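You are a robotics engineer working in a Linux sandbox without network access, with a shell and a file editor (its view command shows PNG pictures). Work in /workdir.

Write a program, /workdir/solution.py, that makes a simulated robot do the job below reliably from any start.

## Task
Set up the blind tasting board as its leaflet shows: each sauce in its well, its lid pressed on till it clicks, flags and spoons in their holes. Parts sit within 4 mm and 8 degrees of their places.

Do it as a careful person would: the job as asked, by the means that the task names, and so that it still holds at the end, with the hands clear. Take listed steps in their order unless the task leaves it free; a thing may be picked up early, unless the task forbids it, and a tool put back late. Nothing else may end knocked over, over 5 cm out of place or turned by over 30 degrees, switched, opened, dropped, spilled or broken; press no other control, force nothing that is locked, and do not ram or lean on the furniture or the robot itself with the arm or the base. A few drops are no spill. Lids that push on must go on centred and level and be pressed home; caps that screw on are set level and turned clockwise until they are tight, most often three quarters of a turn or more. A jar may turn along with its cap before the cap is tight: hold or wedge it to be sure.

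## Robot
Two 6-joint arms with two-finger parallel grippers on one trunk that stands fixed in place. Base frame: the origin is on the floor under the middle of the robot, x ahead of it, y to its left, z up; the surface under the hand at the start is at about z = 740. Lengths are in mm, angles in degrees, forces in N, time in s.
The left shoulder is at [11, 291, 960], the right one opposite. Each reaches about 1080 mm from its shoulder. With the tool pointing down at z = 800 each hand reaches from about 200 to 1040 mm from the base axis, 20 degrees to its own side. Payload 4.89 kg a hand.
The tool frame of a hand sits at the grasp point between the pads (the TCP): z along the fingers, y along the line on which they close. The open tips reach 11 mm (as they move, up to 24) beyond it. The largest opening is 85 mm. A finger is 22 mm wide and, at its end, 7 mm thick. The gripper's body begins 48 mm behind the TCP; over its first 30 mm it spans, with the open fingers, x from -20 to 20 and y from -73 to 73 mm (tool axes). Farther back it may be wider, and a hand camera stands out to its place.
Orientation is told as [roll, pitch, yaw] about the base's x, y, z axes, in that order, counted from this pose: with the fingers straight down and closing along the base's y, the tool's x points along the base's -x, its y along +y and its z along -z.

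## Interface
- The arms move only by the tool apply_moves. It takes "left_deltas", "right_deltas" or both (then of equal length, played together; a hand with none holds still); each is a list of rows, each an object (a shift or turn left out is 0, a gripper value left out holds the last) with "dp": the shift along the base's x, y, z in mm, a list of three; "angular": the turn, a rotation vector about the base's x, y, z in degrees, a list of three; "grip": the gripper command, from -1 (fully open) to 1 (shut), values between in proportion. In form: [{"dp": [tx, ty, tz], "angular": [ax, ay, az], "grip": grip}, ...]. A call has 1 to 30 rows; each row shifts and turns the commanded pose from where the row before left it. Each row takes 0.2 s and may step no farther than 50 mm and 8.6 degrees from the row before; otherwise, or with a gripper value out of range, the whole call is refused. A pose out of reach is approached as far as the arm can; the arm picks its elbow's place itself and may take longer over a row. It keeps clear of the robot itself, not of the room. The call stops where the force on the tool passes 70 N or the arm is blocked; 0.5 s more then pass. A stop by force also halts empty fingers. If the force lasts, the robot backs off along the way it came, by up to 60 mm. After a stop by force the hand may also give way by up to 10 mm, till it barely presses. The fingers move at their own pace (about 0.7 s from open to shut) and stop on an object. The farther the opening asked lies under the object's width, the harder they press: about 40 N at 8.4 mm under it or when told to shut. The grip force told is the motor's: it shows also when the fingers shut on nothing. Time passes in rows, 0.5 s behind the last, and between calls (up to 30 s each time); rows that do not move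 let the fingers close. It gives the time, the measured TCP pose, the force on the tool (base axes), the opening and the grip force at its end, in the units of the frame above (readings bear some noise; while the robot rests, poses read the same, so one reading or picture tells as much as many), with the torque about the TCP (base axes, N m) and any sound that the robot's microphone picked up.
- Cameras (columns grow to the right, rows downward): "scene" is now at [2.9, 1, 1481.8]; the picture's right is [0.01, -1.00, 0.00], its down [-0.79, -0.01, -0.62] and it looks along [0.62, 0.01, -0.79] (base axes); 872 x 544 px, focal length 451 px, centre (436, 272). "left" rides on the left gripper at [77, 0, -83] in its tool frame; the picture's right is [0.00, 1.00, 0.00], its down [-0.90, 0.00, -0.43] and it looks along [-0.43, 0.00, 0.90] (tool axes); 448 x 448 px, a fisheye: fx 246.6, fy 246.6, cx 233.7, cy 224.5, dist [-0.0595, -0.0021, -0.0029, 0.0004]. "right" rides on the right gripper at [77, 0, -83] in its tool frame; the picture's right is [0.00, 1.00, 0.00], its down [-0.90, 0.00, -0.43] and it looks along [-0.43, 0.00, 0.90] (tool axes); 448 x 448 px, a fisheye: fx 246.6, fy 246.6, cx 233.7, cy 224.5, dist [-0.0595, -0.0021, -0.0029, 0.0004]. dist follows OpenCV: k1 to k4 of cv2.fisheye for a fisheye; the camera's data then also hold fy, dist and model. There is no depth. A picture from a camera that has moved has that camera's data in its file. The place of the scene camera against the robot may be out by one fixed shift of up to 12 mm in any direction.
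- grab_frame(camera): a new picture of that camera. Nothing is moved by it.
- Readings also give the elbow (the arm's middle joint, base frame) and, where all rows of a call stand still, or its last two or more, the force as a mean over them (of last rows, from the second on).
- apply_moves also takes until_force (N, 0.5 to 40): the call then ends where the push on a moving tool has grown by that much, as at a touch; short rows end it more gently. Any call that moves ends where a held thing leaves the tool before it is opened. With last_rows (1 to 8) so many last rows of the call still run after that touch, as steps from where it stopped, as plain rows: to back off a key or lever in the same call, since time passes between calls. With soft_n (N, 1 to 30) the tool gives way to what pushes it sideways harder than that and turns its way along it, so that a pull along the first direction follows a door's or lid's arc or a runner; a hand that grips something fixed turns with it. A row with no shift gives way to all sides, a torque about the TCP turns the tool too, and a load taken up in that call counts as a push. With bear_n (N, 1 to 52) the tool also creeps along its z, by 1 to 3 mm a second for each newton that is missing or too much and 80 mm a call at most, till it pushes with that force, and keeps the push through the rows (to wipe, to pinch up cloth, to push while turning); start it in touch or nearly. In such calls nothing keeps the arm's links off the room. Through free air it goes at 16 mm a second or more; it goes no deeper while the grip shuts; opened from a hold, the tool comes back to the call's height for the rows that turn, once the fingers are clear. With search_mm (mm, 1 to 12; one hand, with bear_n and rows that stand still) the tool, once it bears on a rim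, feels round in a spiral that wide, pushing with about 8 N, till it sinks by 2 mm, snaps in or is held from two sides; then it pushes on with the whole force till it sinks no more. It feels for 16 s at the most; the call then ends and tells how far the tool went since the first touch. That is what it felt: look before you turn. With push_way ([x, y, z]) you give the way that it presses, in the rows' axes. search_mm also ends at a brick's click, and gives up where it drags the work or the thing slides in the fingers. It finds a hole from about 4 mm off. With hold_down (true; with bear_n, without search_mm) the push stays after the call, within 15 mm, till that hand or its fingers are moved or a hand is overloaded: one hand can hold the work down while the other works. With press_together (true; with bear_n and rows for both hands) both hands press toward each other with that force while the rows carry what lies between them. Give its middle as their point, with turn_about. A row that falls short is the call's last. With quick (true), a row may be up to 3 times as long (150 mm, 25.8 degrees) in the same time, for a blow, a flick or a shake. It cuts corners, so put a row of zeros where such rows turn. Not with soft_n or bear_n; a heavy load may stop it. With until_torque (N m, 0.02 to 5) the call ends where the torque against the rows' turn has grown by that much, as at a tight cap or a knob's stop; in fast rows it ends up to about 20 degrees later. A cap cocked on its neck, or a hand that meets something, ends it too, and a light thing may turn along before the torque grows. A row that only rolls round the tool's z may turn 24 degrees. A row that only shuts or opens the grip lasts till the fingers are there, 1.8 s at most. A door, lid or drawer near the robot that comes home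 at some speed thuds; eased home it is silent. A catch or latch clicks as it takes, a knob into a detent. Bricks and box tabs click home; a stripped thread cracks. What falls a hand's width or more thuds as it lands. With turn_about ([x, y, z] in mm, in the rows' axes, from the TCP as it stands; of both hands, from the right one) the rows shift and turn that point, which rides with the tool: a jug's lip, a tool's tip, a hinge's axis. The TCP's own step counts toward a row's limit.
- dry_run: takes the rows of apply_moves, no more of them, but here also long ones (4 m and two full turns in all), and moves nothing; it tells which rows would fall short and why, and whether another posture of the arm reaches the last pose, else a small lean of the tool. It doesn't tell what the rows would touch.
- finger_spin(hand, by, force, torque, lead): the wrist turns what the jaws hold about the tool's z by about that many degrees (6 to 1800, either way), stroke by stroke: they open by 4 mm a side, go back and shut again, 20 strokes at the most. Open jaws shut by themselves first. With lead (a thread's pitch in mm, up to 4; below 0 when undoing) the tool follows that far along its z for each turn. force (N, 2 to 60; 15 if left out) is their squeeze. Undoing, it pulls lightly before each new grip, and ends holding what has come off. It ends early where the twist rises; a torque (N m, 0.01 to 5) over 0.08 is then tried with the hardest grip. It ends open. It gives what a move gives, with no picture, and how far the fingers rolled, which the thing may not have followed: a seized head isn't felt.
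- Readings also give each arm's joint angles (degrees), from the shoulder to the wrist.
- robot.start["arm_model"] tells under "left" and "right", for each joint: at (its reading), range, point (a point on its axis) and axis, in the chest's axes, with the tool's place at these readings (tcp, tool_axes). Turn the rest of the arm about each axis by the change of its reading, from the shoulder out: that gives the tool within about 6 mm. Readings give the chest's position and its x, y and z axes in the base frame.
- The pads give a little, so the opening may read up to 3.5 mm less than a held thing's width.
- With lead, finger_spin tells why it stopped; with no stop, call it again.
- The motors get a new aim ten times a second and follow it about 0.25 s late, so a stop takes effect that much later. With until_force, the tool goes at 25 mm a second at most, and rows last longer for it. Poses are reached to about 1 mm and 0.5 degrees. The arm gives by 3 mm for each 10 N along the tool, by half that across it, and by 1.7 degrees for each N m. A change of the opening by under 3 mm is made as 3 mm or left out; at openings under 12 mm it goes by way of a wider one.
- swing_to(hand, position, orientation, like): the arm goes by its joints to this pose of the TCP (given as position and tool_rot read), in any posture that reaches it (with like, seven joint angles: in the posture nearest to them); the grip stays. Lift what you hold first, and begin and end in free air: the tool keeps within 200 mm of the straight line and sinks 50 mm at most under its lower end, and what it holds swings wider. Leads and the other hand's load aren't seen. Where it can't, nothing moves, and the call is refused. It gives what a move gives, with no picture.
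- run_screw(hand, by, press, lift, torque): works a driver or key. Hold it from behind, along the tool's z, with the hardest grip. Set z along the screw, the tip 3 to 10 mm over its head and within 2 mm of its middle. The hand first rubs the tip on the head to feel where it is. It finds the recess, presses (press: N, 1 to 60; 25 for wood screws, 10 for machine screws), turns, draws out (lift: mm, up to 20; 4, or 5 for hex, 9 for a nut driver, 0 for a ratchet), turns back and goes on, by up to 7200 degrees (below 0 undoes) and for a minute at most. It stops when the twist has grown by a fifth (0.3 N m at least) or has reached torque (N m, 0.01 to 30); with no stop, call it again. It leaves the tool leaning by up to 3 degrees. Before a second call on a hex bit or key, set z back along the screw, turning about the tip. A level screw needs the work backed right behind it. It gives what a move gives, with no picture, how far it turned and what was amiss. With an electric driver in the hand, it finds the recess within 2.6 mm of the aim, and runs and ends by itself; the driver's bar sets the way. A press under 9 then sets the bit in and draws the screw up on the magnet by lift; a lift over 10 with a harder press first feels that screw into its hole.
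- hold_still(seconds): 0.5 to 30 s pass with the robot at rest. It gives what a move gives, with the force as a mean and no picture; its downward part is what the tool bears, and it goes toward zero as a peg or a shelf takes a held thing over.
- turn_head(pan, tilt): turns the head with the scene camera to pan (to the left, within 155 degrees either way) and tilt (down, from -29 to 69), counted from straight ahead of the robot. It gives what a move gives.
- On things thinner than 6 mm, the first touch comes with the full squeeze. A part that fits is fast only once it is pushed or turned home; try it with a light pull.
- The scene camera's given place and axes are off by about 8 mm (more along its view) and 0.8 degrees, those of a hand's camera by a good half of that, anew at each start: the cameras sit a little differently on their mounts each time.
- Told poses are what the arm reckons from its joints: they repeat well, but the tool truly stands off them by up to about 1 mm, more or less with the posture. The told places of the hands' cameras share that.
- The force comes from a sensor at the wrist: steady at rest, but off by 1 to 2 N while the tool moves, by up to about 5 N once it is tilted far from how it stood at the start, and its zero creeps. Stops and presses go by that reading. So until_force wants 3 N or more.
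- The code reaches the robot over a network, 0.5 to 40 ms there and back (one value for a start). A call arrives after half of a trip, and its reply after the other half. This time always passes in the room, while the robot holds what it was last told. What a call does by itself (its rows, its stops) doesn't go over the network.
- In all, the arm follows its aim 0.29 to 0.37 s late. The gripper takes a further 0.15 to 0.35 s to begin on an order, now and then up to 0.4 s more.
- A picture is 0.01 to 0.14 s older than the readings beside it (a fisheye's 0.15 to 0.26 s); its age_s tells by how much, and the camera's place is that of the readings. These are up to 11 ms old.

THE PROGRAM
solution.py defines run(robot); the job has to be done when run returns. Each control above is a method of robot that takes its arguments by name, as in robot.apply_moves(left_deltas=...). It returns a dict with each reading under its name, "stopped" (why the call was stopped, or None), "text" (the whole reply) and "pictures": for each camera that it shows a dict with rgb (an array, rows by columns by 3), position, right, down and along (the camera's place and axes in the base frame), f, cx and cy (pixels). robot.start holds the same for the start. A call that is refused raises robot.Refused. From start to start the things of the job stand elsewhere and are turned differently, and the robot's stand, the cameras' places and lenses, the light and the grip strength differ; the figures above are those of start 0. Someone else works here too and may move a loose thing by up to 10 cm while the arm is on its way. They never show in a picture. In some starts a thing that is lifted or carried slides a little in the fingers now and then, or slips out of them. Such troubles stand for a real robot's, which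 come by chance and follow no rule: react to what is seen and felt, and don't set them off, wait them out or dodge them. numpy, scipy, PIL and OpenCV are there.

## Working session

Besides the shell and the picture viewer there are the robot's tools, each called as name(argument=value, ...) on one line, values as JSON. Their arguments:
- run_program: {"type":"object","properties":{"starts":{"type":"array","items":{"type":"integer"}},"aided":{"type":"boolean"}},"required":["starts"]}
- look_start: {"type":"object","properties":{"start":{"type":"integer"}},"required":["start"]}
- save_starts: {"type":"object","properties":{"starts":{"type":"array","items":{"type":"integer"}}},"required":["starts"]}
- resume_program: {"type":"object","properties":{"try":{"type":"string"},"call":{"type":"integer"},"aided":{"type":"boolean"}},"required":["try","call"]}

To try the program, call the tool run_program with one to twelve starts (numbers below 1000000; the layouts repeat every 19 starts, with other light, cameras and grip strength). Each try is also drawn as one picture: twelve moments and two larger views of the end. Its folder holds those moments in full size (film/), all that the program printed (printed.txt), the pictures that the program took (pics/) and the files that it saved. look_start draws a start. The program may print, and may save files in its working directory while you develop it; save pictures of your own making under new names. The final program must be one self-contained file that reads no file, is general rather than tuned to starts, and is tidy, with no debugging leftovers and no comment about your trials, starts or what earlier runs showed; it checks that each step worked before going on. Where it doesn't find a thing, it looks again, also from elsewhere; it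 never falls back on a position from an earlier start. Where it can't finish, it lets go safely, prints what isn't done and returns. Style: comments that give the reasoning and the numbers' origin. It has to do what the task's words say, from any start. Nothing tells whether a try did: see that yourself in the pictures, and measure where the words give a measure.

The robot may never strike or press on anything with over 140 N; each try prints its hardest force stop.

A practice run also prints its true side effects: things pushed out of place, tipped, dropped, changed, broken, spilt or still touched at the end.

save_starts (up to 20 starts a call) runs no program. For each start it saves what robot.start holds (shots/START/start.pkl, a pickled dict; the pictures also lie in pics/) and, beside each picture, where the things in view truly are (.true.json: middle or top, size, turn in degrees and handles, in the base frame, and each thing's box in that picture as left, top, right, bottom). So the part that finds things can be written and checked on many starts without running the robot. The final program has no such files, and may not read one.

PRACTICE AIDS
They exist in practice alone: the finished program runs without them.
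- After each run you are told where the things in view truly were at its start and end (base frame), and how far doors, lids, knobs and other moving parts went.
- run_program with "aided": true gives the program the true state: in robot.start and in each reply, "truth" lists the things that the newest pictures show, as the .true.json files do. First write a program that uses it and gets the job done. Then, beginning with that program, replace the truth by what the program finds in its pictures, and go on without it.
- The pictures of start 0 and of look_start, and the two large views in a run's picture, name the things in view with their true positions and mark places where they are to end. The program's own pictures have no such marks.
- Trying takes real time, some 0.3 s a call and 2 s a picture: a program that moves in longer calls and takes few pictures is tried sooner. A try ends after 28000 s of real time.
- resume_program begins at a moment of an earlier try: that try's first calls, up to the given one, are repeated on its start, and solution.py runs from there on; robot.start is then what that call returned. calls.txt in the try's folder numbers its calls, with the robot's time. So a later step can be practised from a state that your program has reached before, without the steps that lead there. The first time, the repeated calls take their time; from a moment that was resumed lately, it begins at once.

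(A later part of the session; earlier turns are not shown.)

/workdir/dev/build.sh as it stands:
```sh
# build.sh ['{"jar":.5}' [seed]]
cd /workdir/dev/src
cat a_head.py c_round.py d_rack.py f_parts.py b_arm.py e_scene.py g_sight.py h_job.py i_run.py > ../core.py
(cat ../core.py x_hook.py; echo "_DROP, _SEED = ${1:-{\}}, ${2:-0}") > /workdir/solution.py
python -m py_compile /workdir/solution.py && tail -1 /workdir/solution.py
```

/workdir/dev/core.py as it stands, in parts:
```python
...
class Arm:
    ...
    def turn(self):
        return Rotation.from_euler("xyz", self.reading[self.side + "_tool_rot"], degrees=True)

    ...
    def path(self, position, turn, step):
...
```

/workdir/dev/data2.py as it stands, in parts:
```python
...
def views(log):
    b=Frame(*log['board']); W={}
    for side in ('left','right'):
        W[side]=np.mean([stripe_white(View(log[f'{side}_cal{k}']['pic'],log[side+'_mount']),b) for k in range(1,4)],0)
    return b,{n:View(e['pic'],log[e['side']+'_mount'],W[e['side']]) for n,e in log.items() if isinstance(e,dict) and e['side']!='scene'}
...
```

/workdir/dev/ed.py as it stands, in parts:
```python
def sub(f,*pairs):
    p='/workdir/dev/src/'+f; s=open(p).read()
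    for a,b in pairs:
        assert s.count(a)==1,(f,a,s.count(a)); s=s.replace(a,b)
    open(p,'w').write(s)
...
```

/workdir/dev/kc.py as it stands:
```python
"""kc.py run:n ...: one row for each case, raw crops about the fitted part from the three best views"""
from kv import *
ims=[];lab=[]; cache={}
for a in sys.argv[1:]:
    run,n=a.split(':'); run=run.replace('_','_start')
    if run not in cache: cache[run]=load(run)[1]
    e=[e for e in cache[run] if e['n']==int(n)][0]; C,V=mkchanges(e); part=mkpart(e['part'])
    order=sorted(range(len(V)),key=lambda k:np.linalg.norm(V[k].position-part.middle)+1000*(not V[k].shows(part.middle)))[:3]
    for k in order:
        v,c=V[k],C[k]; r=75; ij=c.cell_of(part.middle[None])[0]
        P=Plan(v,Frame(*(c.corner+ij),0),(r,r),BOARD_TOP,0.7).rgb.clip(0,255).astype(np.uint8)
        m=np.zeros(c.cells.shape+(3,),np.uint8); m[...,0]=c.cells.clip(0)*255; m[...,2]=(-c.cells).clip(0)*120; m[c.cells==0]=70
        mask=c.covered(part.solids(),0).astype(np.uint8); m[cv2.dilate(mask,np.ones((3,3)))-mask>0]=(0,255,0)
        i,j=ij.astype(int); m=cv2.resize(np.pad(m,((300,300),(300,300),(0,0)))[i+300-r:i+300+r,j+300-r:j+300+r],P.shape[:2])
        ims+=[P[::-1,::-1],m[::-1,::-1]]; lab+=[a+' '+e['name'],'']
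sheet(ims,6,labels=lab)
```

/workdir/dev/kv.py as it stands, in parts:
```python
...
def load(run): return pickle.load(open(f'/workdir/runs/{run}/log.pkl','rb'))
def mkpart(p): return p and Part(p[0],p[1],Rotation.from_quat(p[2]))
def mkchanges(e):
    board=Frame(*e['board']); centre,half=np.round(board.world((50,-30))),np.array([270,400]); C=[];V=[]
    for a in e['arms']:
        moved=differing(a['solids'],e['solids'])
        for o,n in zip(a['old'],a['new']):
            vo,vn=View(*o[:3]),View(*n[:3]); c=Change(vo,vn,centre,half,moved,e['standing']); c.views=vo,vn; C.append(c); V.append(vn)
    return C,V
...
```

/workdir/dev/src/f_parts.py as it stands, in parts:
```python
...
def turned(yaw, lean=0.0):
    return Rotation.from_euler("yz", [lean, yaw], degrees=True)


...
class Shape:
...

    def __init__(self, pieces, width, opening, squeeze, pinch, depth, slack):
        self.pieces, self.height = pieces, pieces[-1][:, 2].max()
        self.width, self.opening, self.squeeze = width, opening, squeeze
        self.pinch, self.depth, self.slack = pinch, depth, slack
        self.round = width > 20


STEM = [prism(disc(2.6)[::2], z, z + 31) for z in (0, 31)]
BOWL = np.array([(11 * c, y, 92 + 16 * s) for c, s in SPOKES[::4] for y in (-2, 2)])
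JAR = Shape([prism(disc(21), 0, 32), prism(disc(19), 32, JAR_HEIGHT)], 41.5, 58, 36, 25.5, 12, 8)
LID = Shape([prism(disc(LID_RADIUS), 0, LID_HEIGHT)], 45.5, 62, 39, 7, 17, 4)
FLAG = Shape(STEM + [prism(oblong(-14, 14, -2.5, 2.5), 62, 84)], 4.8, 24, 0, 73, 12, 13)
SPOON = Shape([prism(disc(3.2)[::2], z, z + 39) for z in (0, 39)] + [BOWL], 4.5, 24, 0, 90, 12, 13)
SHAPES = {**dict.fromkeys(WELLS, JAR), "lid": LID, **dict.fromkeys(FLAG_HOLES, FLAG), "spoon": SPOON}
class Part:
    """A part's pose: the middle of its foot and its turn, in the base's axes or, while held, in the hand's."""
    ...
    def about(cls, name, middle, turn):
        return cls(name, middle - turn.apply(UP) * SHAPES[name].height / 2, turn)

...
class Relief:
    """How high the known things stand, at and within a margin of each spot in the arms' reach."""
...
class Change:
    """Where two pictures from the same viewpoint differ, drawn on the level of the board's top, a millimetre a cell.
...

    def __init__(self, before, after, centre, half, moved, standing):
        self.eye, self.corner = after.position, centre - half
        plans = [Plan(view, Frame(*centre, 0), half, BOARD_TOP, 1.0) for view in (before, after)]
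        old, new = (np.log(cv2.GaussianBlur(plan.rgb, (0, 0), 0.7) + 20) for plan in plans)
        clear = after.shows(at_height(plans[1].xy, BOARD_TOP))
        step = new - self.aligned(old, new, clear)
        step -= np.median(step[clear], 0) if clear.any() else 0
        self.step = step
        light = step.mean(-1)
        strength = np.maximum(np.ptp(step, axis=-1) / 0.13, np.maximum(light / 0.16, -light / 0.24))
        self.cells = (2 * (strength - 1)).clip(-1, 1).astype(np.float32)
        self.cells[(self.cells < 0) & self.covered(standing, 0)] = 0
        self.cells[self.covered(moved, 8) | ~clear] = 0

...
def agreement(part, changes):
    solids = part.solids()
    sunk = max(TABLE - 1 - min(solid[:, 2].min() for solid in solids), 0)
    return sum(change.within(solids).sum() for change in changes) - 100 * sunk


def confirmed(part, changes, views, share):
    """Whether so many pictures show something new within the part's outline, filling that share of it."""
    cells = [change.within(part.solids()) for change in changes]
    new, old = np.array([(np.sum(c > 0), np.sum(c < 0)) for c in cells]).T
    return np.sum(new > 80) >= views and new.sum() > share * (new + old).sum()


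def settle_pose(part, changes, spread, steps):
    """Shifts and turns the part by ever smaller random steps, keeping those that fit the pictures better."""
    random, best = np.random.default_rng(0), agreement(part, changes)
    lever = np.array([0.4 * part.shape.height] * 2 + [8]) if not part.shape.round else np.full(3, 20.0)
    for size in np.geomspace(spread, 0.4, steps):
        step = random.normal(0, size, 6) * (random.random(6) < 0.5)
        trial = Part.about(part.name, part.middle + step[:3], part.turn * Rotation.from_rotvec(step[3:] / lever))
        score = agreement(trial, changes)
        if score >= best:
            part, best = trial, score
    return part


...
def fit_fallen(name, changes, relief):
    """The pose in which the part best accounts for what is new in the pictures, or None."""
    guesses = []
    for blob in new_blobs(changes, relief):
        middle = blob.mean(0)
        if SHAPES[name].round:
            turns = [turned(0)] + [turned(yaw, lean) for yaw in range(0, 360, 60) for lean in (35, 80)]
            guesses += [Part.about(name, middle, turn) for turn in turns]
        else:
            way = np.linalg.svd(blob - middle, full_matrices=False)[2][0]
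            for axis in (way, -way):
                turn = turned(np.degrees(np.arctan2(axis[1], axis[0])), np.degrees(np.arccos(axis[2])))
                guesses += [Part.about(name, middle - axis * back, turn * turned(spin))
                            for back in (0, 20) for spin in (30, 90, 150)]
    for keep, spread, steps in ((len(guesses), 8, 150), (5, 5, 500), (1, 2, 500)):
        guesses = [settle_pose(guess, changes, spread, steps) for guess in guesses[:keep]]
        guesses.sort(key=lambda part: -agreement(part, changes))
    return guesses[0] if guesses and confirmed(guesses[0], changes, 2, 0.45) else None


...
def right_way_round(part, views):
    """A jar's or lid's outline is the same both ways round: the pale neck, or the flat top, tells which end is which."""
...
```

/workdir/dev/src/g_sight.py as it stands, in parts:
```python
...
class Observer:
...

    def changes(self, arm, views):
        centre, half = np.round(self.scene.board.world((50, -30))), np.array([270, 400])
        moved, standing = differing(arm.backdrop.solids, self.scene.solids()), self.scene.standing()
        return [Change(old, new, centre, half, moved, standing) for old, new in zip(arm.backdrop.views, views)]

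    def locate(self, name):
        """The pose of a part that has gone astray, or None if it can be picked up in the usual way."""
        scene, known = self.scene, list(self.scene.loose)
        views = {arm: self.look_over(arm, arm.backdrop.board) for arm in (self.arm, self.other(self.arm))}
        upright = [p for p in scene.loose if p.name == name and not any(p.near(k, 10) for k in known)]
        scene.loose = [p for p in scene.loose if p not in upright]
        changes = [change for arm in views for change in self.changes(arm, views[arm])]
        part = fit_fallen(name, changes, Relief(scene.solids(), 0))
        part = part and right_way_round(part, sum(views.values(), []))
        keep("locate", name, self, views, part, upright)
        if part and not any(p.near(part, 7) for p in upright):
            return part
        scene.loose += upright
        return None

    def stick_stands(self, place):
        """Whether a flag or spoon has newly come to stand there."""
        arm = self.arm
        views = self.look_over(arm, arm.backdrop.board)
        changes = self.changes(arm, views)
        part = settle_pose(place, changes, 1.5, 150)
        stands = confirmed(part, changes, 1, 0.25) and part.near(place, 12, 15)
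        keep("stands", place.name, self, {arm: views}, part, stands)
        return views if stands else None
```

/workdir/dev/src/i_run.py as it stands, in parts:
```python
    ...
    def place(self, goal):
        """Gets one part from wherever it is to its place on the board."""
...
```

```bash
cd /workdir/dev; cat ed.py; python - <<'E'
from ed import *
sub('src/f_parts.py',
("def __init__(self, pieces, width, opening, squeeze, pinch, depth, slack):","def __init__(self, pieces, width, opening, squeeze, pinch, depth, slack, shade):"),
("self.pinch, self.depth, self.slack = pinch, depth, slack","self.pinch, self.depth, self.slack, self.shade = pinch, depth, slack, shade"),
("41.5, 58, 36, 25.5, 12, 8)","41.5, 58, 36, 25.5, 12, 8, 0.6)"),
("45.5, 62, 39, 7, 17, 4)","45.5, 62, 39, 7, 17, 4, 0.6)"),
("4.8, 24, 0, 73, 12, 13)","4.8, 24, 0, 73, 12, 13, 0.4)"),
("4.5, 24, 0, 90, 12, 13)","4.5, 24, 0, 90, 12, 13, 0.24)"),
("def __init__(self, before, after, centre, half, moved, standing):","def __init__(self, before, after, centre, half, moved, standing, shade):"),
("        self.step = step\n",""),
("-light / 0.24","-light / shade"),
('''def settle_pose(part, changes, spread, steps):''','''def settle_pose(part, changes, spread, steps, free=1):'''),
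('''        step = random.normal(0, size, 6) * (random.random(6) < 0.5)
        trial = Part.about(part.name, part.middle + step[:3], part.turn * Rotation.from_rotvec(step[3:] / lever))
''','''        step = random.normal(0, size, 6) * (random.random(6) < 0.5) * free
        spin = step[3:] / 20 if part.shape.round else part.turn.apply(step[3:] / lever)
        trial = Part.about(part.name, part.middle + step[:3], Rotation.from_rotvec(spin) * part.turn)
'''),
("lever = np.array([0.4 * part.shape.height] * 2 + [8]) if not part.shape.round else np.full(3, 20.0)","lever = np.array([0.4 * part.shape.height] * 2 + [8])"))
sub('src/g_sight.py',("def changes(self, arm, views):","def changes(self, arm, views, shape):"),
("Change(old, new, centre, half, moved, standing) for old, new in zip(arm.backdrop.views, views)]","Change(old, new, centre, half, moved, standing, shape.shade)\n                for old, new in zip(arm.backdrop.views, views)]"),
("self.changes(arm, views[arm])","self.changes(arm, views[arm], SHAPES[name])"),
("changes = self.changes(arm, views)","changes = self.changes(arm, views, place.shape)"))
sub('kv.py',("moved,e['standing']);","moved,e['standing'],shade or SHAPES[e['name']].shade);"),("def mkchanges(e):","def mkchanges(e,shade=None):"))
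E
bash build.sh; cat > t_loc.py <<'E'
"""t_loc.py glob kind: refit of all kept 'locate' cases"""
from kv import *
import glob,os,time
def cases(pat,kind):
    for d in sorted(glob.glob('/workdir/runs/'+pat)):
        run=os.path.basename(d); f=f'/workdir/dev/keeps/{run}.pkl'
        if not os.path.exists(f):
            os.makedirs('/workdir/dev/keeps',exist_ok=True); pickle.dump(load(run)[1],open(f,'wb'))
        for e in pickle.load(open(f,'rb')):
            if e['tag']=='locate' and SHAPES[e['name']].round==(kind=='round'): yield run,e
def truth(e,part):
    T=sorted((t for t in e['truth'] if e['name'] in t['name']),key=lambda t:np.linalg.norm(np.array(t['centre'])-(part.middle if part else 0)))
    return T and (T[0]['centre'],T[0]['tilt'],T[0]['yaw'])
if __name__=='__main__':
  np.set_printoptions(precision=1,suppress=True,linewidth=200)
  for run,e in cases(sys.argv[1],sys.argv[2]):
    C,V=mkchanges(e); old=mkpart(e['part'])
    p=fit_fallen(e['name'],C,Relief(e['solids'],0)); p=p and right_way_round(p,V)
    s=lambda p:p and f'{p.middle} t{p.tilt:.0f} a{agreement(p,C):.0f}'
    print(run[:3]+run[9:],e['n'],e['name'],'| old',s(old),'| new',s(p),'| T',truth(e,p or old),flush=True)
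E
time python t_loc.py '01[56]*' round 2>&1 | grep -v Warn
```

```text
def sub(f,*pairs):
    p='/workdir/dev/src/'+f; s=open(p).read()
    for a,b in pairs:
        assert s.count(a)==1,(f,a,s.count(a)); s=s.replace(a,b)
    open(p,'w').write(s)
def between(f,a,b,new):
    p='/workdir/dev/src/'+f; s=open(p).read()
    assert s.count(a)==1,(f,a,s.count(a)); i=s.index(a); j=s.index(b,i+1) if b else len(s)
    open(p,'w').write(s[:i]+new+s[j:])
_DROP, _SEED = {}, 0
01616 351 relish | old None | new None | T ([557.0, -250.0, 760.0], 0, -10.0)
01616 444 lid | old [543.3  69.  762.4] t52 a9859 | new [543.3  69.  762.4] t52 a9859 | T ([302.0, 339.0, 746.0], 0, 103.0)
01616 487 lid | old [ 384.  -130.7  747.8] t174 a9378 | new [ 384.  -130.7  747.8] t174 a9378 | T ([302.0, 339.0, 746.0], 0, 103.0)
01616 544 lid | old [ 383.5 -130.6  747. ] t5 a9287 | new [ 383.5 -130.6  747. ] t5 a9287 | T ([302.0, 339.0, 746.0], 0, 103.0)
01616 651 lid | old [462.4 296.9 751.2] t14 a6601 | new [462.4 296.9 751.2] t14 a6601 | T ([373.0, 416.0, 746.0], 0, -62.0)
  return _methods._mean(a, axis=axis, dtype=dtype,
  ret = ret.dtype.type(ret / rcount)
01616 860 lid | old [494.   37.4 764.6] t89 a226 | new [494.   37.4 764.6] t89 a226 | T ([420.0, 45.0, 793.0], 0, -48.0)
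01616 883 lid | old [492.6  37.4 765.2] t85 a187 | new [492.6  37.4 765.2] t85 a187 | T ([420.0, 45.0, 793.0], 0, -48.0)
01616 907 lid | old [493.   37.2 765.7] t86 a239 | new [493.   37.2 765.7] t86 a239 | T ([420.0, 45.0, 793.0], 0, -48.0)
01616 932 lid | old [492.6  37.7 765.6] t87 a230 | new [492.6  37.7 765.6] t87 a230 | T ([420.0, 45.0, 793.0], 0, -48.0)
01616 956 lid | old [490.8  37.5 765.6] t101 a200 | new [490.8  37.5 765.6] t101 a200 | T ([420.0, 45.0, 793.0], 0, -48.0)
01616 981 lid | old [491.9  37.5 765.8] t85 a234 | new [491.9  37.5 765.8] t85 a234 | T ([420.0, 45.0, 793.0], 0, -48.0)
01616 1006 lid | old [492.   37.5 765.7] t85 a227 | new [492.   37.5 765.7] t85 a227 | T ([420.0, 45.0, 793.0], 0, -48.0)
01616 1032 lid | old [493.1  37.6 765.7] t88 a234 | new [493.1  37.6 765.7] t88 a234 | T ([420.0, 45.0, 793.0], 0, -48.0)
01617 225 barbecue | old [254.2  55.2 764.4] t15 a763 | new [254.2  55.2 764.4] t15 a763 | T ([253.0, 58.0, 760.0], 0, -11.0)
01617 266 barbecue | old None | new None | T ([262.0, 57.0, 760.0], 0, 55.0)
01617 411 mayonnaise | old [ 490.4 -154.9  766.3] t27 a10040 | new [ 490.4 -154.9  766.3] t27 a10040 | T ([490.0, -151.0, 760.0], 0, -8.0)
01617 453 mayonnaise | old [248.1  52.4 763.8] t13 a2659 | new [248.1  52.4 763.8] t13 a2659 | T ([248.0, 55.0, 760.0], 0, 72.0)
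01617 597 relish | old [ 382.3 -237.7  764.7] t16 a483 | new [ 382.3 -237.7  764.7] t16 a483 | T ([379.0, -239.0, 760.0], 0, 81.0)
01617 640 relish | old [ 327.9 -182.5  760.4] t2 a10845 | new [ 327.9 -182.5  760.4] t2 a10845 | T ([327.0, -182.0, 760.0], 0, 91.0)
01617 847 lid | old [433.1 202.  784.4] t20 a8386 | new [433.1 202.  784.4] t20 a8386 | T ([434.0, 88.0, 793.0], 0, 0.0)
01618 109 ketchup | old [ 313.1 -123.4  765.3] t20 a634 | new [ 313.1 -123.4  765.3] t20 a634 | T ([311.0, -120.0, 760.0], 0, 85.0)
01618 149 ketchup | old [ 336.3 -168.3  761.8] t6 a8315 | new [ 336.3 -168.3  761.8] t6 a8315 | T ([335.0, -168.0, 760.0], 0, 115.0)
01618 293 barbecue | old [546.8 -62.2 762.4] t99 a13178 | new [546.8 -62.2 762.4] t99 a13178 | T ([547.0, -62.0, 761.0], 90, 89.0)
01618 350 barbecue | old [ 384.6 -232.4  760.7] t3 a12172 | new [ 384.6 -232.4  760.7] t3 a12172 | T ([384.0, -232.0, 760.0], 0, 90.0)
01618 451 mayonnaise | old [ 595.9 -245.   760.5] t3 a9999 | new [ 595.9 -245.   760.5] t3 a9999 | T ([596.0, -243.0, 760.0], 0, 102.0)
01618 595 relish | old [455.5 -91.1 785.1] t152 a12244 | new [455.5 -91.1 785.1] t152 a12244 | T ([453.0, -87.0, 786.0], 0, -61.0)
01618 618 relish | old [455.4 -90.8 785.7] t150 a12269 | new [455.4 -90.8 785.7] t150 a12269 | T ([453.0, -87.0, 786.0], 0, -61.0)
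01618 651 relish | old [457.5 -89.8 785.5] t152 a11973 | new [457.5 -89.8 785.5] t152 a11973 | T ([456.0, -86.0, 786.0], 0, -61.0)
01618 685 relish | old [459.8 -89.6 785. ] t153 a11757 | new [459.8 -89.6 785. ] t153 a11757 | T ([458.0, -86.0, 786.0], 0, -60.0)
01618 709 relish | old [459.8 -89.7 785.3] t150 a11775 | new [459.8 -89.7 785.3] t150 a11775 | T ([458.0, -86.0, 786.0], 0, -60.0)
01618 733 relish | old [459.7 -89.7 784.7] t152 a11844 | new [459.7 -89.7 784.7] t152 a11844 | T ([458.0, -86.0, 786.0], 0, -60.0)
01618 765 relish | old [460.4 -90.7 784.3] t153 a11854 | new [460.4 -90.7 784.3] t153 a11854 | T ([459.0, -86.0, 786.0], 0, -62.0)
01618 789 relish | old [460.5 -90.3 786. ] t155 a11698 | new [460.5 -90.3 786. ] t155 a11698 | T ([459.0, -86.0, 786.0], 0, -62.0)
01618 903 lid | old [483.7  36.4 795.6] t3 a14025 | new [483.7  36.4 795.6] t3 a14025 | T ([485.0, -54.0, 793.0], 0, -53.0)
01618 1020 lid | old [ 485.6 -102.2  760.5] t132 a2366 | new [ 485.6 -102.2  760.5] t132 a2366 | T ([485.0, -54.0, 793.0], 0, -53.0)
01618 1045 lid | old [ 485.8 -101.1  760. ] t132 a2300 | new [ 485.8 -101.1  760. ] t132 a2300 | T ([485.0, -54.0, 793.0], 0, -53.0)
01618 1068 lid | old [ 485.8 -101.2  760.4] t132 a2323 | new [ 485.8 -101.2  760.4] t132 a2323 | T ([485.0, -54.0, 793.0], 0, -53.0)
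01618 1092 lid | old [ 486.7 -102.9  760.8] t133 a2313 | new [ 486.7 -102.9  760.8] t133 a2313 | T ([485.0, -54.0, 793.0], 0, -53.0)
01618 1118 lid | old [ 485.5 -101.1  760.3] t133 a2242 | new [ 485.5 -101.1  760.3] t133 a2242 | T ([485.0, -54.0, 793.0], 0, -53.0)
01618 1141 lid | old [ 484.7 -101.4  760.4] t130 a2290 | new [ 484.7 -101.4  760.4] t130 a2290 | T ([485.0, -54.0, 793.0], 0, -53.0)
01618 1166 lid | old [ 485.9 -102.4  761.2] t132 a2398 | new [ 485.9 -102.4  761.2] t132 a2398 | T ([485.0, -54.0, 793.0], 0, -53.0)
01618 1190 lid | old [ 486.  -102.2  761.8] t133 a2287 | new [ 486.  -102.2  761.8] t133 a2287 | T ([485.0, -54.0, 793.0], 0, -53.0)
01619 297 burger sauce | old [ 505.4 -121.4  786.1] t8 a13902 | new [ 505.4 -121.4  786.1] t8 a13902 | T ([505.0, -121.0, 786.0], 0, 110.0)
01619 340 burger sauce | old [ 479.6 -232.   759.6] t0 a3408 | new [ 479.6 -232.   759.6] t0 a3408 | T ([480.0, -232.0, 760.0], 0, 100.0)
01619 439 relish | old [640.7 -76.  768.1] t49 a13580 | new [640.7 -76.  768.1] t49 a13580 | T ([641.0, -76.0, 768.0], 45, 95.0)
01619 481 relish | old [ 481.6 -232.1  760.1] t2 a6936 | new [ 481.6 -232.1  760.1] t2 a6936 | T ([481.0, -232.0, 760.0], 0, 122.0)
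01619 631 lid | old [604.3  48.1 784. ] t32 a9824 | new [604.3  48.1 784. ] t32 a9824 | T ([584.0, -54.0, 793.0], 0, -36.0)
01619 674 lid | old [ 482.  -232.1  746.7] t3 a9119 | new [ 482.  -232.1  746.7] t3 a9119 | T ([584.0, -54.0, 793.0], 0, -36.0)
01619 784 lid | old [555.5 251.3 748. ] t7 a5937 | new [555.5 251.3 748. ] t7 a5937 | T ([715.0, 254.0, 746.0], 0, -80.0)Traceback (most recent call last):
  File "<stdin>", line 2, in <module>
  File "/workdir/dev/ed.py", line 2, in sub
    p='/workdir/dev/src/'+f; s=open(p).read()
                               ~~~~^^^
FileNotFoundError: [Errno 2] No such file or directory: '/workdir/dev/src/src/f_parts.py'

real	2m25.341s
user	2m25.918s
sys	0m4.858s
```

```bash
cd /workdir/dev; python - <<'E'
from ed import *
sub('f_parts.py',
("def __init__(self, pieces, width, opening, squeeze, pinch, depth, slack):","def __init__(self, pieces, width, opening, squeeze, pinch, depth, slack, shade):"),
("self.pinch, self.depth, self.slack = pinch, depth, slack","self.pinch, self.depth, self.slack, self.shade = pinch, depth, slack, shade"),
("41.5, 58, 36, 25.5, 12, 8)","41.5, 58, 36, 25.5, 12, 8, 0.6)"),
("45.5, 62, 39, 7, 17, 4)","45.5, 62, 39, 7, 17, 4, 0.6)"),
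("4.8, 24, 0, 73, 12, 13)","4.8, 24, 0, 73, 12, 13, 0.4)"),
("4.5, 24, 0, 90, 12, 13)","4.5, 24, 0, 90, 12, 13, 0.24)"),
("def __init__(self, before, after, centre, half, moved, standing):","def __init__(self, before, after, centre, half, moved, standing, shade):"),
("        self.step = step\n",""),
("-light / 0.24","-light / shade"),
('''def settle_pose(part, changes, spread, steps):''','''def settle_pose(part, changes, spread, steps, free=1):'''),
('''        step = random.normal(0, size, 6) * (random.random(6) < 0.5)
        trial = Part.about(part.name, part.middle + step[:3], part.turn * Rotation.from_rotvec(step[3:] / lever))
''','''        step = random.normal(0, size, 6) * (random.random(6) < 0.5) * free
        spin = step[3:] / 20 if part.shape.round else part.turn.apply(step[3:] / lever)
        trial = Part.about(part.name, part.middle + step[:3], Rotation.from_rotvec(spin) * part.turn)
'''),
("lever = np.array([0.4 * part.shape.height] * 2 + [8]) if not part.shape.round else np.full(3, 20.0)","lever = np.array([0.4 * part.shape.height] * 2 + [8])"))
sub('g_sight.py',("def changes(self, arm, views):","def changes(self, arm, views, shape):"),
("Change(old, new, centre, half, moved, standing) for old, new in zip(arm.backdrop.views, views)]","Change(old, new, centre, half, moved, standing, shape.shade)\n                for old, new in zip(arm.backdrop.views, views)]"),
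("self.changes(arm, views[arm])","self.changes(arm, views[arm], SHAPES[name])"),
("changes = self.changes(arm, views)","changes = self.changes(arm, views, place.shape)"))
sub('../kv.py',("moved,e['standing']);","moved,e['standing'],shade or SHAPES[e['name']].shade);"),("def mkchanges(e):","def mkchanges(e,shade=None):"))
sub('../t_loc.py',("            if e['tag']=='locate'","            if (run,e['n']) in SKIP: continue\n            if e['tag']=='locate'"),
("def cases(","SKIP=[('016_start16',n) for n in (883,907,932,956,981,1006,1032)]+[('016_start18',n) for n in (618,651,685,709,733,765,789,1045,1068,1092,1118,1141,1166,1190)]\ndef cases("),
("s(p),'| T'","s(p),'| level',s(p and level(p,C)),'| T'"),
("if __name__","""def level(p,C):
    lean=90*round(p.tilt/90); yaw=np.degrees(np.arctan2(p.axis[1],p.axis[0]))
    return settle_pose(Part.about(p.name,p.middle,turned(yaw,lean)),C,3,300,np.array([1,1,1,0,0,1]))
if __name__"""))
E
bash build.sh; time python t_loc.py '01[56]*' round 2>&1 | grep -v Warn
```

```text
_DROP, _SEED = {}, 0
01616 351 relish | old None | new None | level None | T ([557.0, -250.0, 760.0], 0, -10.0)
01616 444 lid | old [543.3  69.  762.4] t52 a9639 | new [542.   69.5 764. ] t56 a9705 | level [543.2  70.2 766.3] t90 a6421 | T ([302.0, 339.0, 746.0], 0, 103.0)
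01616 487 lid | old [ 384.  -130.7  747.8] t174 a9364 | new [ 383.8 -130.7  747.7] t173 a9370 | level [ 383.7 -131.3  747.6] t180 a9266 | T ([302.0, 339.0, 746.0], 0, 103.0)
01616 544 lid | old [ 383.5 -130.6  747. ] t5 a9243 | new [ 383.1 -130.7  747.2] t5 a9248 | level [ 383.5 -130.7  747.3] t0 a9174 | T ([302.0, 339.0, 746.0], 0, 103.0)
01616 651 lid | old [462.4 296.9 751.2] t14 a6458 | new [462.2 297.9 751.3] t16 a6497 | level [462.2 297.9 752.2] t0 a6378 | T ([373.0, 416.0, 746.0], 0, -62.0)
01616 860 lid | old [494.   37.4 764.6] t89 a-338 | new None | level None | T ([420.0, 45.0, 793.0], 0, -48.0)
01617 225 barbecue | old [254.2  55.2 764.4] t15 a523 | new [253.4  57.8 762.8] t3 a640 | level [252.5  57.8 762.8] t0 a620 | T ([253.0, 58.0, 760.0], 0, -11.0)
01617 266 barbecue | old None | new None | level None | T ([262.0, 57.0, 760.0], 0, 55.0)
01617 411 mayonnaise | old [ 490.4 -154.9  766.3] t27 a8774 | new [ 489.8 -153.2  763.7] t12 a9111 | level [ 489.4 -151.3  764.5] t0 a8860 | T ([490.0, -151.0, 760.0], 0, -8.0)
01617 453 mayonnaise | old [248.1  52.4 763.8] t13 a1620 | new [247.2  55.6 762. ] t6 a1697 | level [247.   54.6 762.2] t0 a1702 | T ([248.0, 55.0, 760.0], 0, 72.0)
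01617 597 relish | old [ 382.3 -237.7  764.7] t16 a478 | new [ 380.9 -238.7  762.8] t10 a489 | level [ 379.7 -239.3  762.2] t0 a476 | T ([379.0, -239.0, 760.0], 0, 81.0)
01617 640 relish | old [ 327.9 -182.5  760.4] t2 a9528 | new [ 326.6 -183.4  760.5] t2 a9833 | level [ 326.6 -183.4  760.5] t0 a9807 | T ([327.0, -182.0, 760.0], 0, 91.0)
01617 847 lid | old [433.1 202.  784.4] t20 a7918 | new [433.  203.1 787.6] t147 a8074 | level [433.1 201.8 783. ] t180 a7700 | T ([434.0, 88.0, 793.0], 0, 0.0)
01618 109 ketchup | old [ 313.1 -123.4  765.3] t20 a-111 | new [ 311.  -120.4  762. ] t1 a372 | level [ 310.9 -120.4  762. ] t0 a367 | T ([311.0, -120.0, 760.0], 0, 85.0)
01618 149 ketchup | old [ 336.3 -168.3  761.8] t6 a7249 | new [ 334.2 -169.3  760.4] t2 a7605 | level [ 334.3 -169.3  760.4] t0 a7610 | T ([335.0, -168.0, 760.0], 0, 115.0)
01618 293 barbecue | old [546.8 -62.2 762.4] t99 a10609 | new [548.  -62.8 760.4] t91 a11101 | level [549.3 -62.8 760.1] t90 a11175 | T ([547.0, -62.0, 761.0], 90, 89.0)
01618 350 barbecue | old [ 384.6 -232.4  760.7] t3 a9754 | new [ 384.3 -234.   761.4] t5 a10145 | level [ 384.  -234.3  760.8] t0 a10042 | T ([384.0, -232.0, 760.0], 0, 90.0)
01618 451 mayonnaise | old [ 595.9 -245.   760.5] t3 a9633 | new [ 595.2 -244.7  761.3] t5 a9652 | level [ 595.9 -244.7  761. ] t0 a9606 | T ([596.0, -243.0, 760.0], 0, 102.0)
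01618 595 relish | old [455.5 -91.1 785.1] t152 a10757 | new [453.5 -87.5 786.3] t2 a11753 | level [453.5 -87.1 786.8] t0 a11740 | T ([453.0, -87.0, 786.0], 0, -61.0)
01618 903 lid | old [483.7  36.4 795.6] t3 a14025 | new [483.8  36.6 795.5] t1 a14025 | level [483.8  36.6 795.5] t0 a14009 | T ([485.0, -54.0, 793.0], 0, -53.0)
01618 1020 lid | old [ 485.6 -102.2  760.5] t132 a1602 | new [ 482.5 -100.9  762.8] t124 a1843 | level [487.7 -90.1 762. ] t90 a766 | T ([485.0, -54.0, 793.0], 0, -53.0)
01619 297 burger sauce | old [ 505.4 -121.4  786.1] t8 a13412 | new [ 504.8 -120.7  787. ] t2 a13641 | level [ 505.1 -120.9  786.4] t0 a13591 | T ([505.0, -121.0, 786.0], 0, 110.0)
01619 340 burger sauce | old [ 479.6 -232.   759.6] t0 a3350 | new [ 479.6 -231.5  760.8] t2 a3371 | level [ 479.5 -232.   760.4] t0 a3357 | T ([480.0, -232.0, 760.0], 0, 100.0)
01619 439 relish | old [640.7 -76.  768.1] t49 a13043 | new [640.9 -75.9 768.4] t52 a13100 | level [640.1 -76.3 769.6] t90 a11995 | T ([641.0, -76.0, 768.0], 45, 95.0)
01619 481 relish | old [ 481.6 -232.1  760.1] t2 a6155 | new [ 481.1 -232.8  761. ] t2 a6306 | level [ 481.1 -232.8  760.7] t0 a6289 | T ([481.0, -232.0, 760.0], 0, 122.0)
01619 631 lid | old [604.3  48.1 784. ] t32 a9590 | new [604.2  49.1 785.5] t35 a9632 | level [602.6  47.1 781.9] t0 a9178 | T ([584.0, -54.0, 793.0], 0, -36.0)
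01619 674 lid | old [ 482.  -232.1  746.7] t3 a9030 | new [ 482.1 -231.8  747.4] t3 a9051 | level [ 482.  -231.7  747.4] t0 a9021 | T ([584.0, -54.0, 793.0], 0, -36.0)
01619 784 lid | old [555.5 251.3 748. ] t7 a5541 | new [555.1 251.3 749.4] t11 a5596 | level [555.1 251.3 749. ] t0 a5569 | T ([715.0, 254.0, 746.0], 0, -80.0)
real	1m23.988s
user	1m23.552s
sys	0m2.700s
```

```bash
cd /workdir/dev; python kc.py 016_17:847 016_18:1020 016_16:444 016_19:631 2>&1 | grep -v Warn
```

```text
(no output)
```

View /workdir/dev/m1.png

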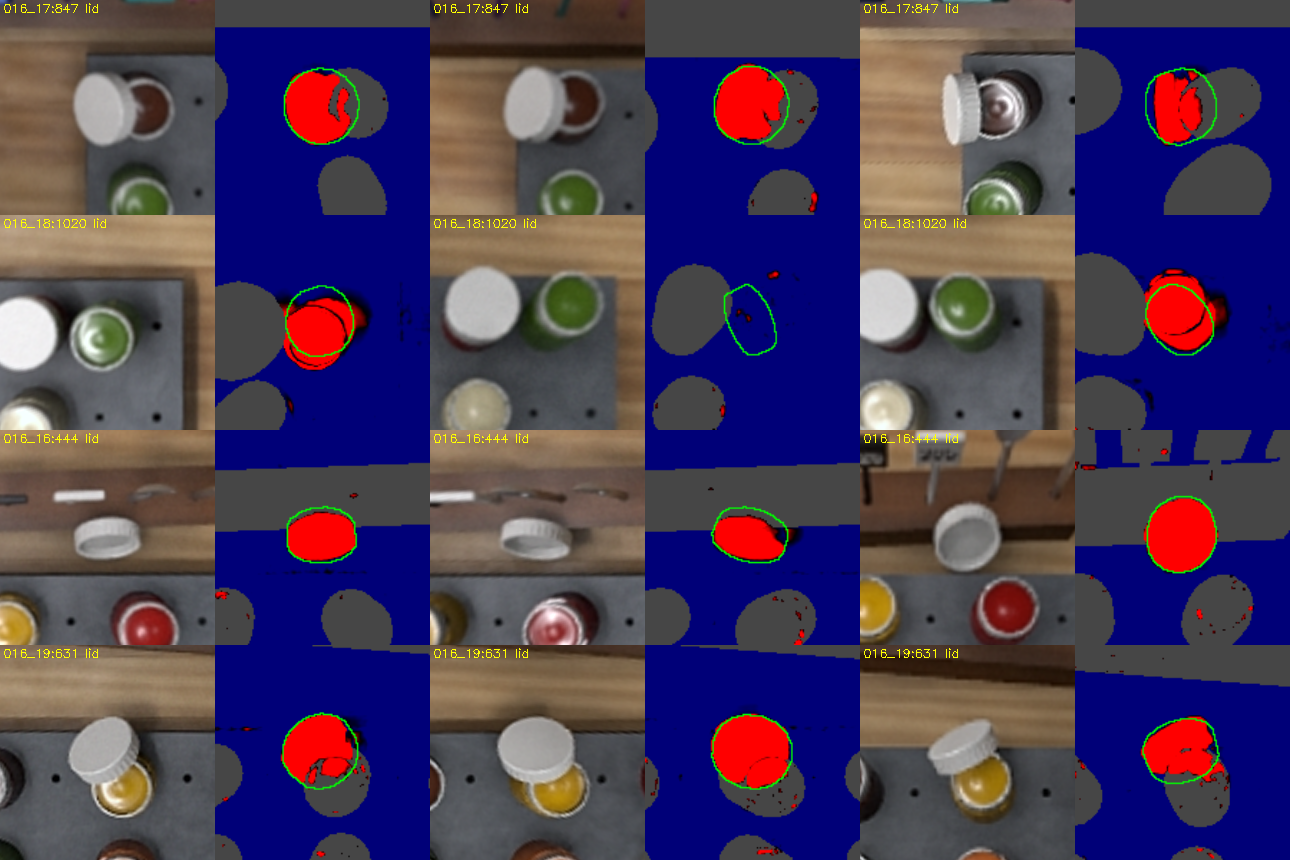

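```bash
cd /workdir/dev; python - <<'E'
from ed import *
sub('f_parts.py',
('''    return guesses[0] if guesses and confirmed(guesses[0], changes, 2, 0.45) else None
''','''    if not guesses or not confirmed(guesses[0], changes, 2, 0.45):
        return None
    part = guesses[0]
    lean, yaw = 90 * round(part.tilt / 90), np.degrees(np.arctan2(part.axis[1], part.axis[0]))
    if part.shape.round and abs(part.tilt - lean) < 17:
        return settle_pose(Part.about(name, part.middle, turned(yaw, lean)), changes, 3, 300, np.array([1, 1, 1, 0, 0, 1]))
    return part
'''))
sub('../t_loc.py',(",'| level',s(p and level(p,C))",""))
E
bash build.sh; time python t_loc.py '016*' stick 2>&1 | grep -v Warn
```

```text
_DROP, _SEED = {}, 0
01616 1209 pink | old [557.9 224.9 786. ] t11 a1768 | new [557.6 225.7 786. ] t9 a1786 | T ([570.0, 178.0, 786.0], 7, -69.0)
01616 1235 pink | old [555.7 224.  786.9] t12 a1800 | new [556.  223.7 787.4] t12 a1800 | T ([570.0, 178.0, 786.0], 7, -69.0)
01616 1260 pink | old [555.3 223.8 786.8] t13 a1751 | new [556.2 223.9 785.9] t12 a1745 | T ([570.0, 178.0, 786.0], 7, -69.0)
01616 1285 pink | old [555.  223.  787.8] t13 a1760 | new [555.3 223.9 786.9] t13 a1762 | T ([570.0, 178.0, 786.0], 7, -69.0)
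01616 1310 pink | old [555.8 223.6 786.8] t13 a1822 | new [555.8 223.6 786.8] t13 a1822 | T ([570.0, 178.0, 786.0], 7, -69.0)
01616 1333 pink | old [555.1 223.6 786.1] t13 a1795 | new [555.3 224.3 786.9] t12 a1795 | T ([570.0, 178.0, 786.0], 7, -69.0)
01616 1356 pink | old [556.4 224.1 785.6] t12 a1800 | new [556.  224.7 787.3] t12 a1797 | T ([570.0, 178.0, 786.0], 7, -69.0)
01616 1379 pink | old [558.1 226.1 784.8] t7 a1678 | new [558.2 226.8 785.4] t7 a1688 | T ([570.0, 178.0, 786.0], 7, -69.0)
01616 1429 teal | old None | new None | T ([567.0, 228.0, 786.0], 5, -89.0)
01616 1469 teal | old None | new None | T ([567.0, 228.0, 786.0], 5, -90.0)
01616 1546 black | old [444.   40.8 767.3] t92 a946 | new [443.1  40.  765.3] t94 a1070 | T ([444.0, 41.0, 769.0], 90, -9.0)
01616 1571 black | old [444.1  40.7 767.2] t91 a921 | new [443.1  39.4 764.4] t96 a1028 | T ([444.0, 41.0, 769.0], 90, -9.0)
01616 1598 black | old [444.   40.5 766.9] t91 a897 | new [443.1  39.7 764.5] t96 a1029 | T ([444.0, 41.0, 769.0], 90, -9.0)
01616 1621 black | old [443.9  40.4 767.3] t91 a944 | new [442.4  38.9 764. ] t97 a1031 | T ([444.0, 41.0, 769.0], 90, -9.0)
01616 1647 black | old [443.9  40.7 767.4] t92 a968 | new [433.8  28.1 789.8] t137 a642 | T ([444.0, 41.0, 769.0], 90, -9.0)
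01616 1671 black | old [444.   40.5 767. ] t91 a920 | new [442.9  39.4 764.7] t96 a1038 | T ([444.0, 41.0, 769.0], 90, -9.0)
01616 1697 black | old [444.2  40.4 767. ] t91 a871 | new [434.   28.2 789.2] t137 a578 | T ([444.0, 41.0, 769.0], 90, -9.0)
01616 1723 black | old [444.   40.9 767.1] t90 a926 | new [443.2  40.5 765. ] t93 a1046 | T ([444.0, 41.0, 769.0], 90, -9.0)
01617 1098 blue | old [457.6 242.  758.5] t100 a6055 | new [456.1 241.3 760.8] t105 a6066 | T ([455.0, 243.0, 756.0], 109, 94.0)
01617 1210 pink | old [433.6 139.2 790.2] t3 a4144 | new [433.7 138.9 789.8] t3 a4145 | T ([434.0, 139.0, 788.0], 4, -91.0)
01617 1428 spoon | old None | new None | T ([435.0, -84.0, 800.0], 4, -90.0)
01617 1482 spoon | old [354.3 -97.3 766.5] t94 a3686 | new [354.3 -97.3 766.5] t94 a3686 | T ([355.0, -96.0, 769.0], 90, -79.0)
01617 1527 spoon | old [ 400.4 -210.4  742.8] t91 a5424 | new [ 400.4 -210.4  742.8] t91 a5424 | T ([400.0, -211.0, 743.0], 90, 0.0)
01618 1467 black | old [451.3 -30.6 773.4] t79 a1556 | new [451.4 -31.4 771.6] t82 a1666 | T ([451.0, -30.0, 776.0], 80, -19.0)
01618 1492 black | old [451.2 -31.6 773.4] t79 a1515 | new [433.4 -56.3 792.5] t151 a889 | T ([451.0, -30.0, 776.0], 80, -19.0)
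01618 1515 black | old [451.1 -32.  773. ] t82 a1567 | new [451.5 -31.5 771.3] t80 a1709 | T ([451.0, -30.0, 776.0], 80, -19.0)
01618 1540 black | old [451.  -31.4 773.6] t80 a1533 | new [451.6 -31.  771.8] t79 a1683 | T ([451.0, -30.0, 776.0], 80, -19.0)
01618 1564 black | old [451.1 -31.6 773.5] t80 a1532 | new [451.4 -31.4 771.4] t81 a1712 | T ([451.0, -30.0, 776.0], 80, -19.0)
01618 1589 black | old [451.1 -31.5 773.3] t79 a1473 | new [451.6 -31.5 771.5] t81 a1619 | T ([451.0, -30.0, 776.0], 80, -19.0)
01618 1615 black | old [450.9 -31.9 772.9] t81 a1510 | new [442.3 -58.  782.9] t170 a961 | T ([451.0, -30.0, 776.0], 80, -19.0)
01618 1640 black | old [451.1 -31.2 773.8] t80 a1509 | new [451.6 -31.3 771.1] t83 a1694 | T ([451.0, -30.0, 776.0], 80, -19.0)
01618 1768 spoon | old [ 463.1 -113.8  811.5] t131 a453 | new [ 463.1 -113.8  811.5] t131 a453 | T ([485.0, -137.0, 800.0], 0, -90.0)
01618 1801 spoon | old [484.5 -96.  792.9] t8 a1875 | new [484.5 -96.  792.9] t8 a1875 | T ([485.0, -137.0, 800.0], 0, -90.0)
01618 1826 spoon | old [ 485.1 -101.8  792.2] t13 a1796 | new [ 485.1 -101.8  792.2] t13 a1796 | T ([485.0, -137.0, 800.0], 0, -90.0)
01618 1852 spoon | old [481.8 -98.5 815.1] t22 a1743 | new [481.8 -98.5 815.1] t22 a1743 | T ([485.0, -137.0, 800.0], 0, -90.0)
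01618 1884 spoon | old [482.1 -90.9 816.2] t14 a1762 | new [482.1 -90.9 816.2] t14 a1762 | T ([485.0, -137.0, 800.0], 0, -90.0)
01618 1919 spoon | old [ 485.2 -102.   792.4] t14 a1868 | new [ 485.2 -102.   792.4] t14 a1868 | T ([485.0, -137.0, 800.0], 0, -90.0)
01618 1946 spoon | old [483.7 -96.  802.1] t19 a1725 | new [483.7 -96.  802.1] t19 a1725 | T ([485.0, -137.0, 800.0], 0, -90.0)
01618 1980 spoon | old [ 486.7 -104.9  792.7] t16 a1556 | new [ 486.7 -104.9  792.7] t16 a1556 | T ([485.0, -137.0, 800.0], 0, -90.0)
01619 1049 white | old None | new None | T ([688.0, -83.0, 786.0], 3, -94.0)
01619 1150 blue | old [636.7 102.  760.5] t66 a6239 | new [636.6 101.5 761. ] t67 a6243 | T ([637.0, 102.0, 759.0], 66, -71.0)
01619 1193 blue | old [482.3 249.2 746.1] t93 a4830 | new [482.  249.9 745.9] t92 a4816 | T ([482.0, 250.0, 743.0], 90, -2.0)
01619 1357 black | old [519.1  -6.8 787.4] t3 a1895 | new [519.   -6.3 787.3] t4 a1911 | T ([519.0, -7.0, 788.0], 4, -90.0)
01619 1439 purple | old [521.5  85.2 789. ] t4 a3374 | new [521.4  85.5 788.7] t5 a3381 | T ([522.0, 85.0, 788.0], 5, -90.0)
real	2m38.567s
user	2m40.394s
sys	0m3.997s
```

```bash
cd /workdir/dev; python - <<'E'
from ed import *
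sub('f_parts.py',
("depth, slack, shade):","depth, slack):"),
("self.pinch, self.depth, self.slack, self.shade = pinch, depth, slack, shade","self.pinch, self.depth, self.slack = pinch, depth, slack"),
("12, 8, 0.6)","12, 8)"),("17, 4, 0.6)","17, 4)"),("12, 13, 0.4)","12, 13)"),("12, 13, 0.24)","12, 13)"),
("        self.round = width > 20\n","        self.round = width > 20\n        self.shade = 0.6 if self.round else 0.24\n"))
E
bash build.sh; python kc.py 016_16:1209 016_18:1768 016_18:1801 016_18:1467 016_16:1546 2>&1 | grep -v Warn; awk -F'[][]' '$2>=1660 && $2<=1830' ../runs/016_start18/notes.txt | cut -c1-200; awk -F'[][]' '$2>=1150 && $2<=1240' ../runs/016_start16/notes.txt | cut -c1-200
```

```text
_DROP, _SEED = {}, 0
[1665] picked purple hole [-0.04 -0.05] [ -0.73  -0.   -85.6 ] 4.9
[1676] lowered -0.1 aim [-0.48  0.4 ]
[1689] stands purple (array([421.07,  85.92, 789.24]), 'tilt', 3, 'axis', array([-0.02, -0.05,  1.  ])) extra True TRUTH [([420.0, 85.0, 788.0], 3, -90.0)]
[1689] ===== the back spoon
[1693] rack -25 [ 0.12 -0.24] -0.0
[1703] picked spoon hole [-0.3  0.3] [  -0.18    0.   -102.7 ] 4.6
[1714] lowered 19.4 aim [0.48 0.97]
[1715] STOP stopped in row 3 (left hand): it sank and bears again, or is held from two sides; the commanded pose is now the measured one
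[1715] searched [ -0.4  -1.6 -19.4] [1.1, 0.9, 0.0]
[1731] stands spoon (array([ 485.37, -135.27,  797.89]), 'tilt', 5, 'axis', array([-0.03, -0.08,  1.  ])) extra True TRUTH [([485.0, -137.0, 800.0], 0, -90.0)]
[1731] ===== the front spoon
[1735] rack -25 [-0.24 -0.05] 0.08
[1741] FORCED DROP spoon row 2 of 6 end [599.38 -91.01 773.8 ]
[1743] SETBACK place spoon it slipped out of the fingers
[1768] locate spoon (array([ 463.12, -113.77,  811.49]), 'tilt', 131, 'axis', array([-0.2 , -0.73, -0.66])) extra [] TRUTH [([485.0, -137.0, 800.0], 0, -90.0)]
[1769] grip right cost 31.31 ready False passable True [-0.   0.  74.7] [11.29 -0.   -2.12] 70
[1772] touch 4.42
[1775] SETBACK place spoon the fingers did not close on it
[1801] locate spoon (array([484.5 , -96.03, 792.88]), 'tilt', 8, 'axis', array([-0.06,  0.13,  0.99])) extra [] TRUTH [([485.0, -137.0, 800.0], 0, -90.0)]
[1803] SETBACK place spoon it lies out of reach
[1826] locate spoon (array([ 485.1 , -101.82,  792.24]), 'tilt', 13, 'axis', array([-0.07,  0.22,  0.97])) extra [] TRUTH [([485.0, -137.0, 800.0], 0, -90.0)]
[1828] SETBACK place spoon it lies out of reach
[1155] lowered 1.9 aim [-0.26  0.09]
[1169] stands blue (array([485.37,  97.94, 790.66]), 'tilt', 4, 'axis', array([0.01, 0.06, 1.  ])) extra True TRUTH [([485.0, 97.0, 788.0], 4, -90.0)]
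[1169] ===== the pink flag
[1173] rack -25 [-0.12 -0.33] 0.03
[1180] FORCED DROP pink row 0 of 1 end [567.61 181.68 810.6 ]
[1182] SETBACK place pink it slipped out of the fingers
[1209] locate pink (array([557.88, 224.87, 786.01]), 'tilt', 11, 'axis', array([0.12, 0.14, 0.98])) extra [] TRUTH [([570.0, 178.0, 786.0], 7, -69.0)]
[1211] SETBACK place pink it lies out of reach
[1235] locate pink (array([555.68, 223.97, 786.86]), 'tilt', 12, 'axis', array([0.18, 0.11, 0.98])) extra [] TRUTH [([570.0, 178.0, 786.0], 7, -69.0)]
[1237] SETBACK place pink it lies out of reach
```

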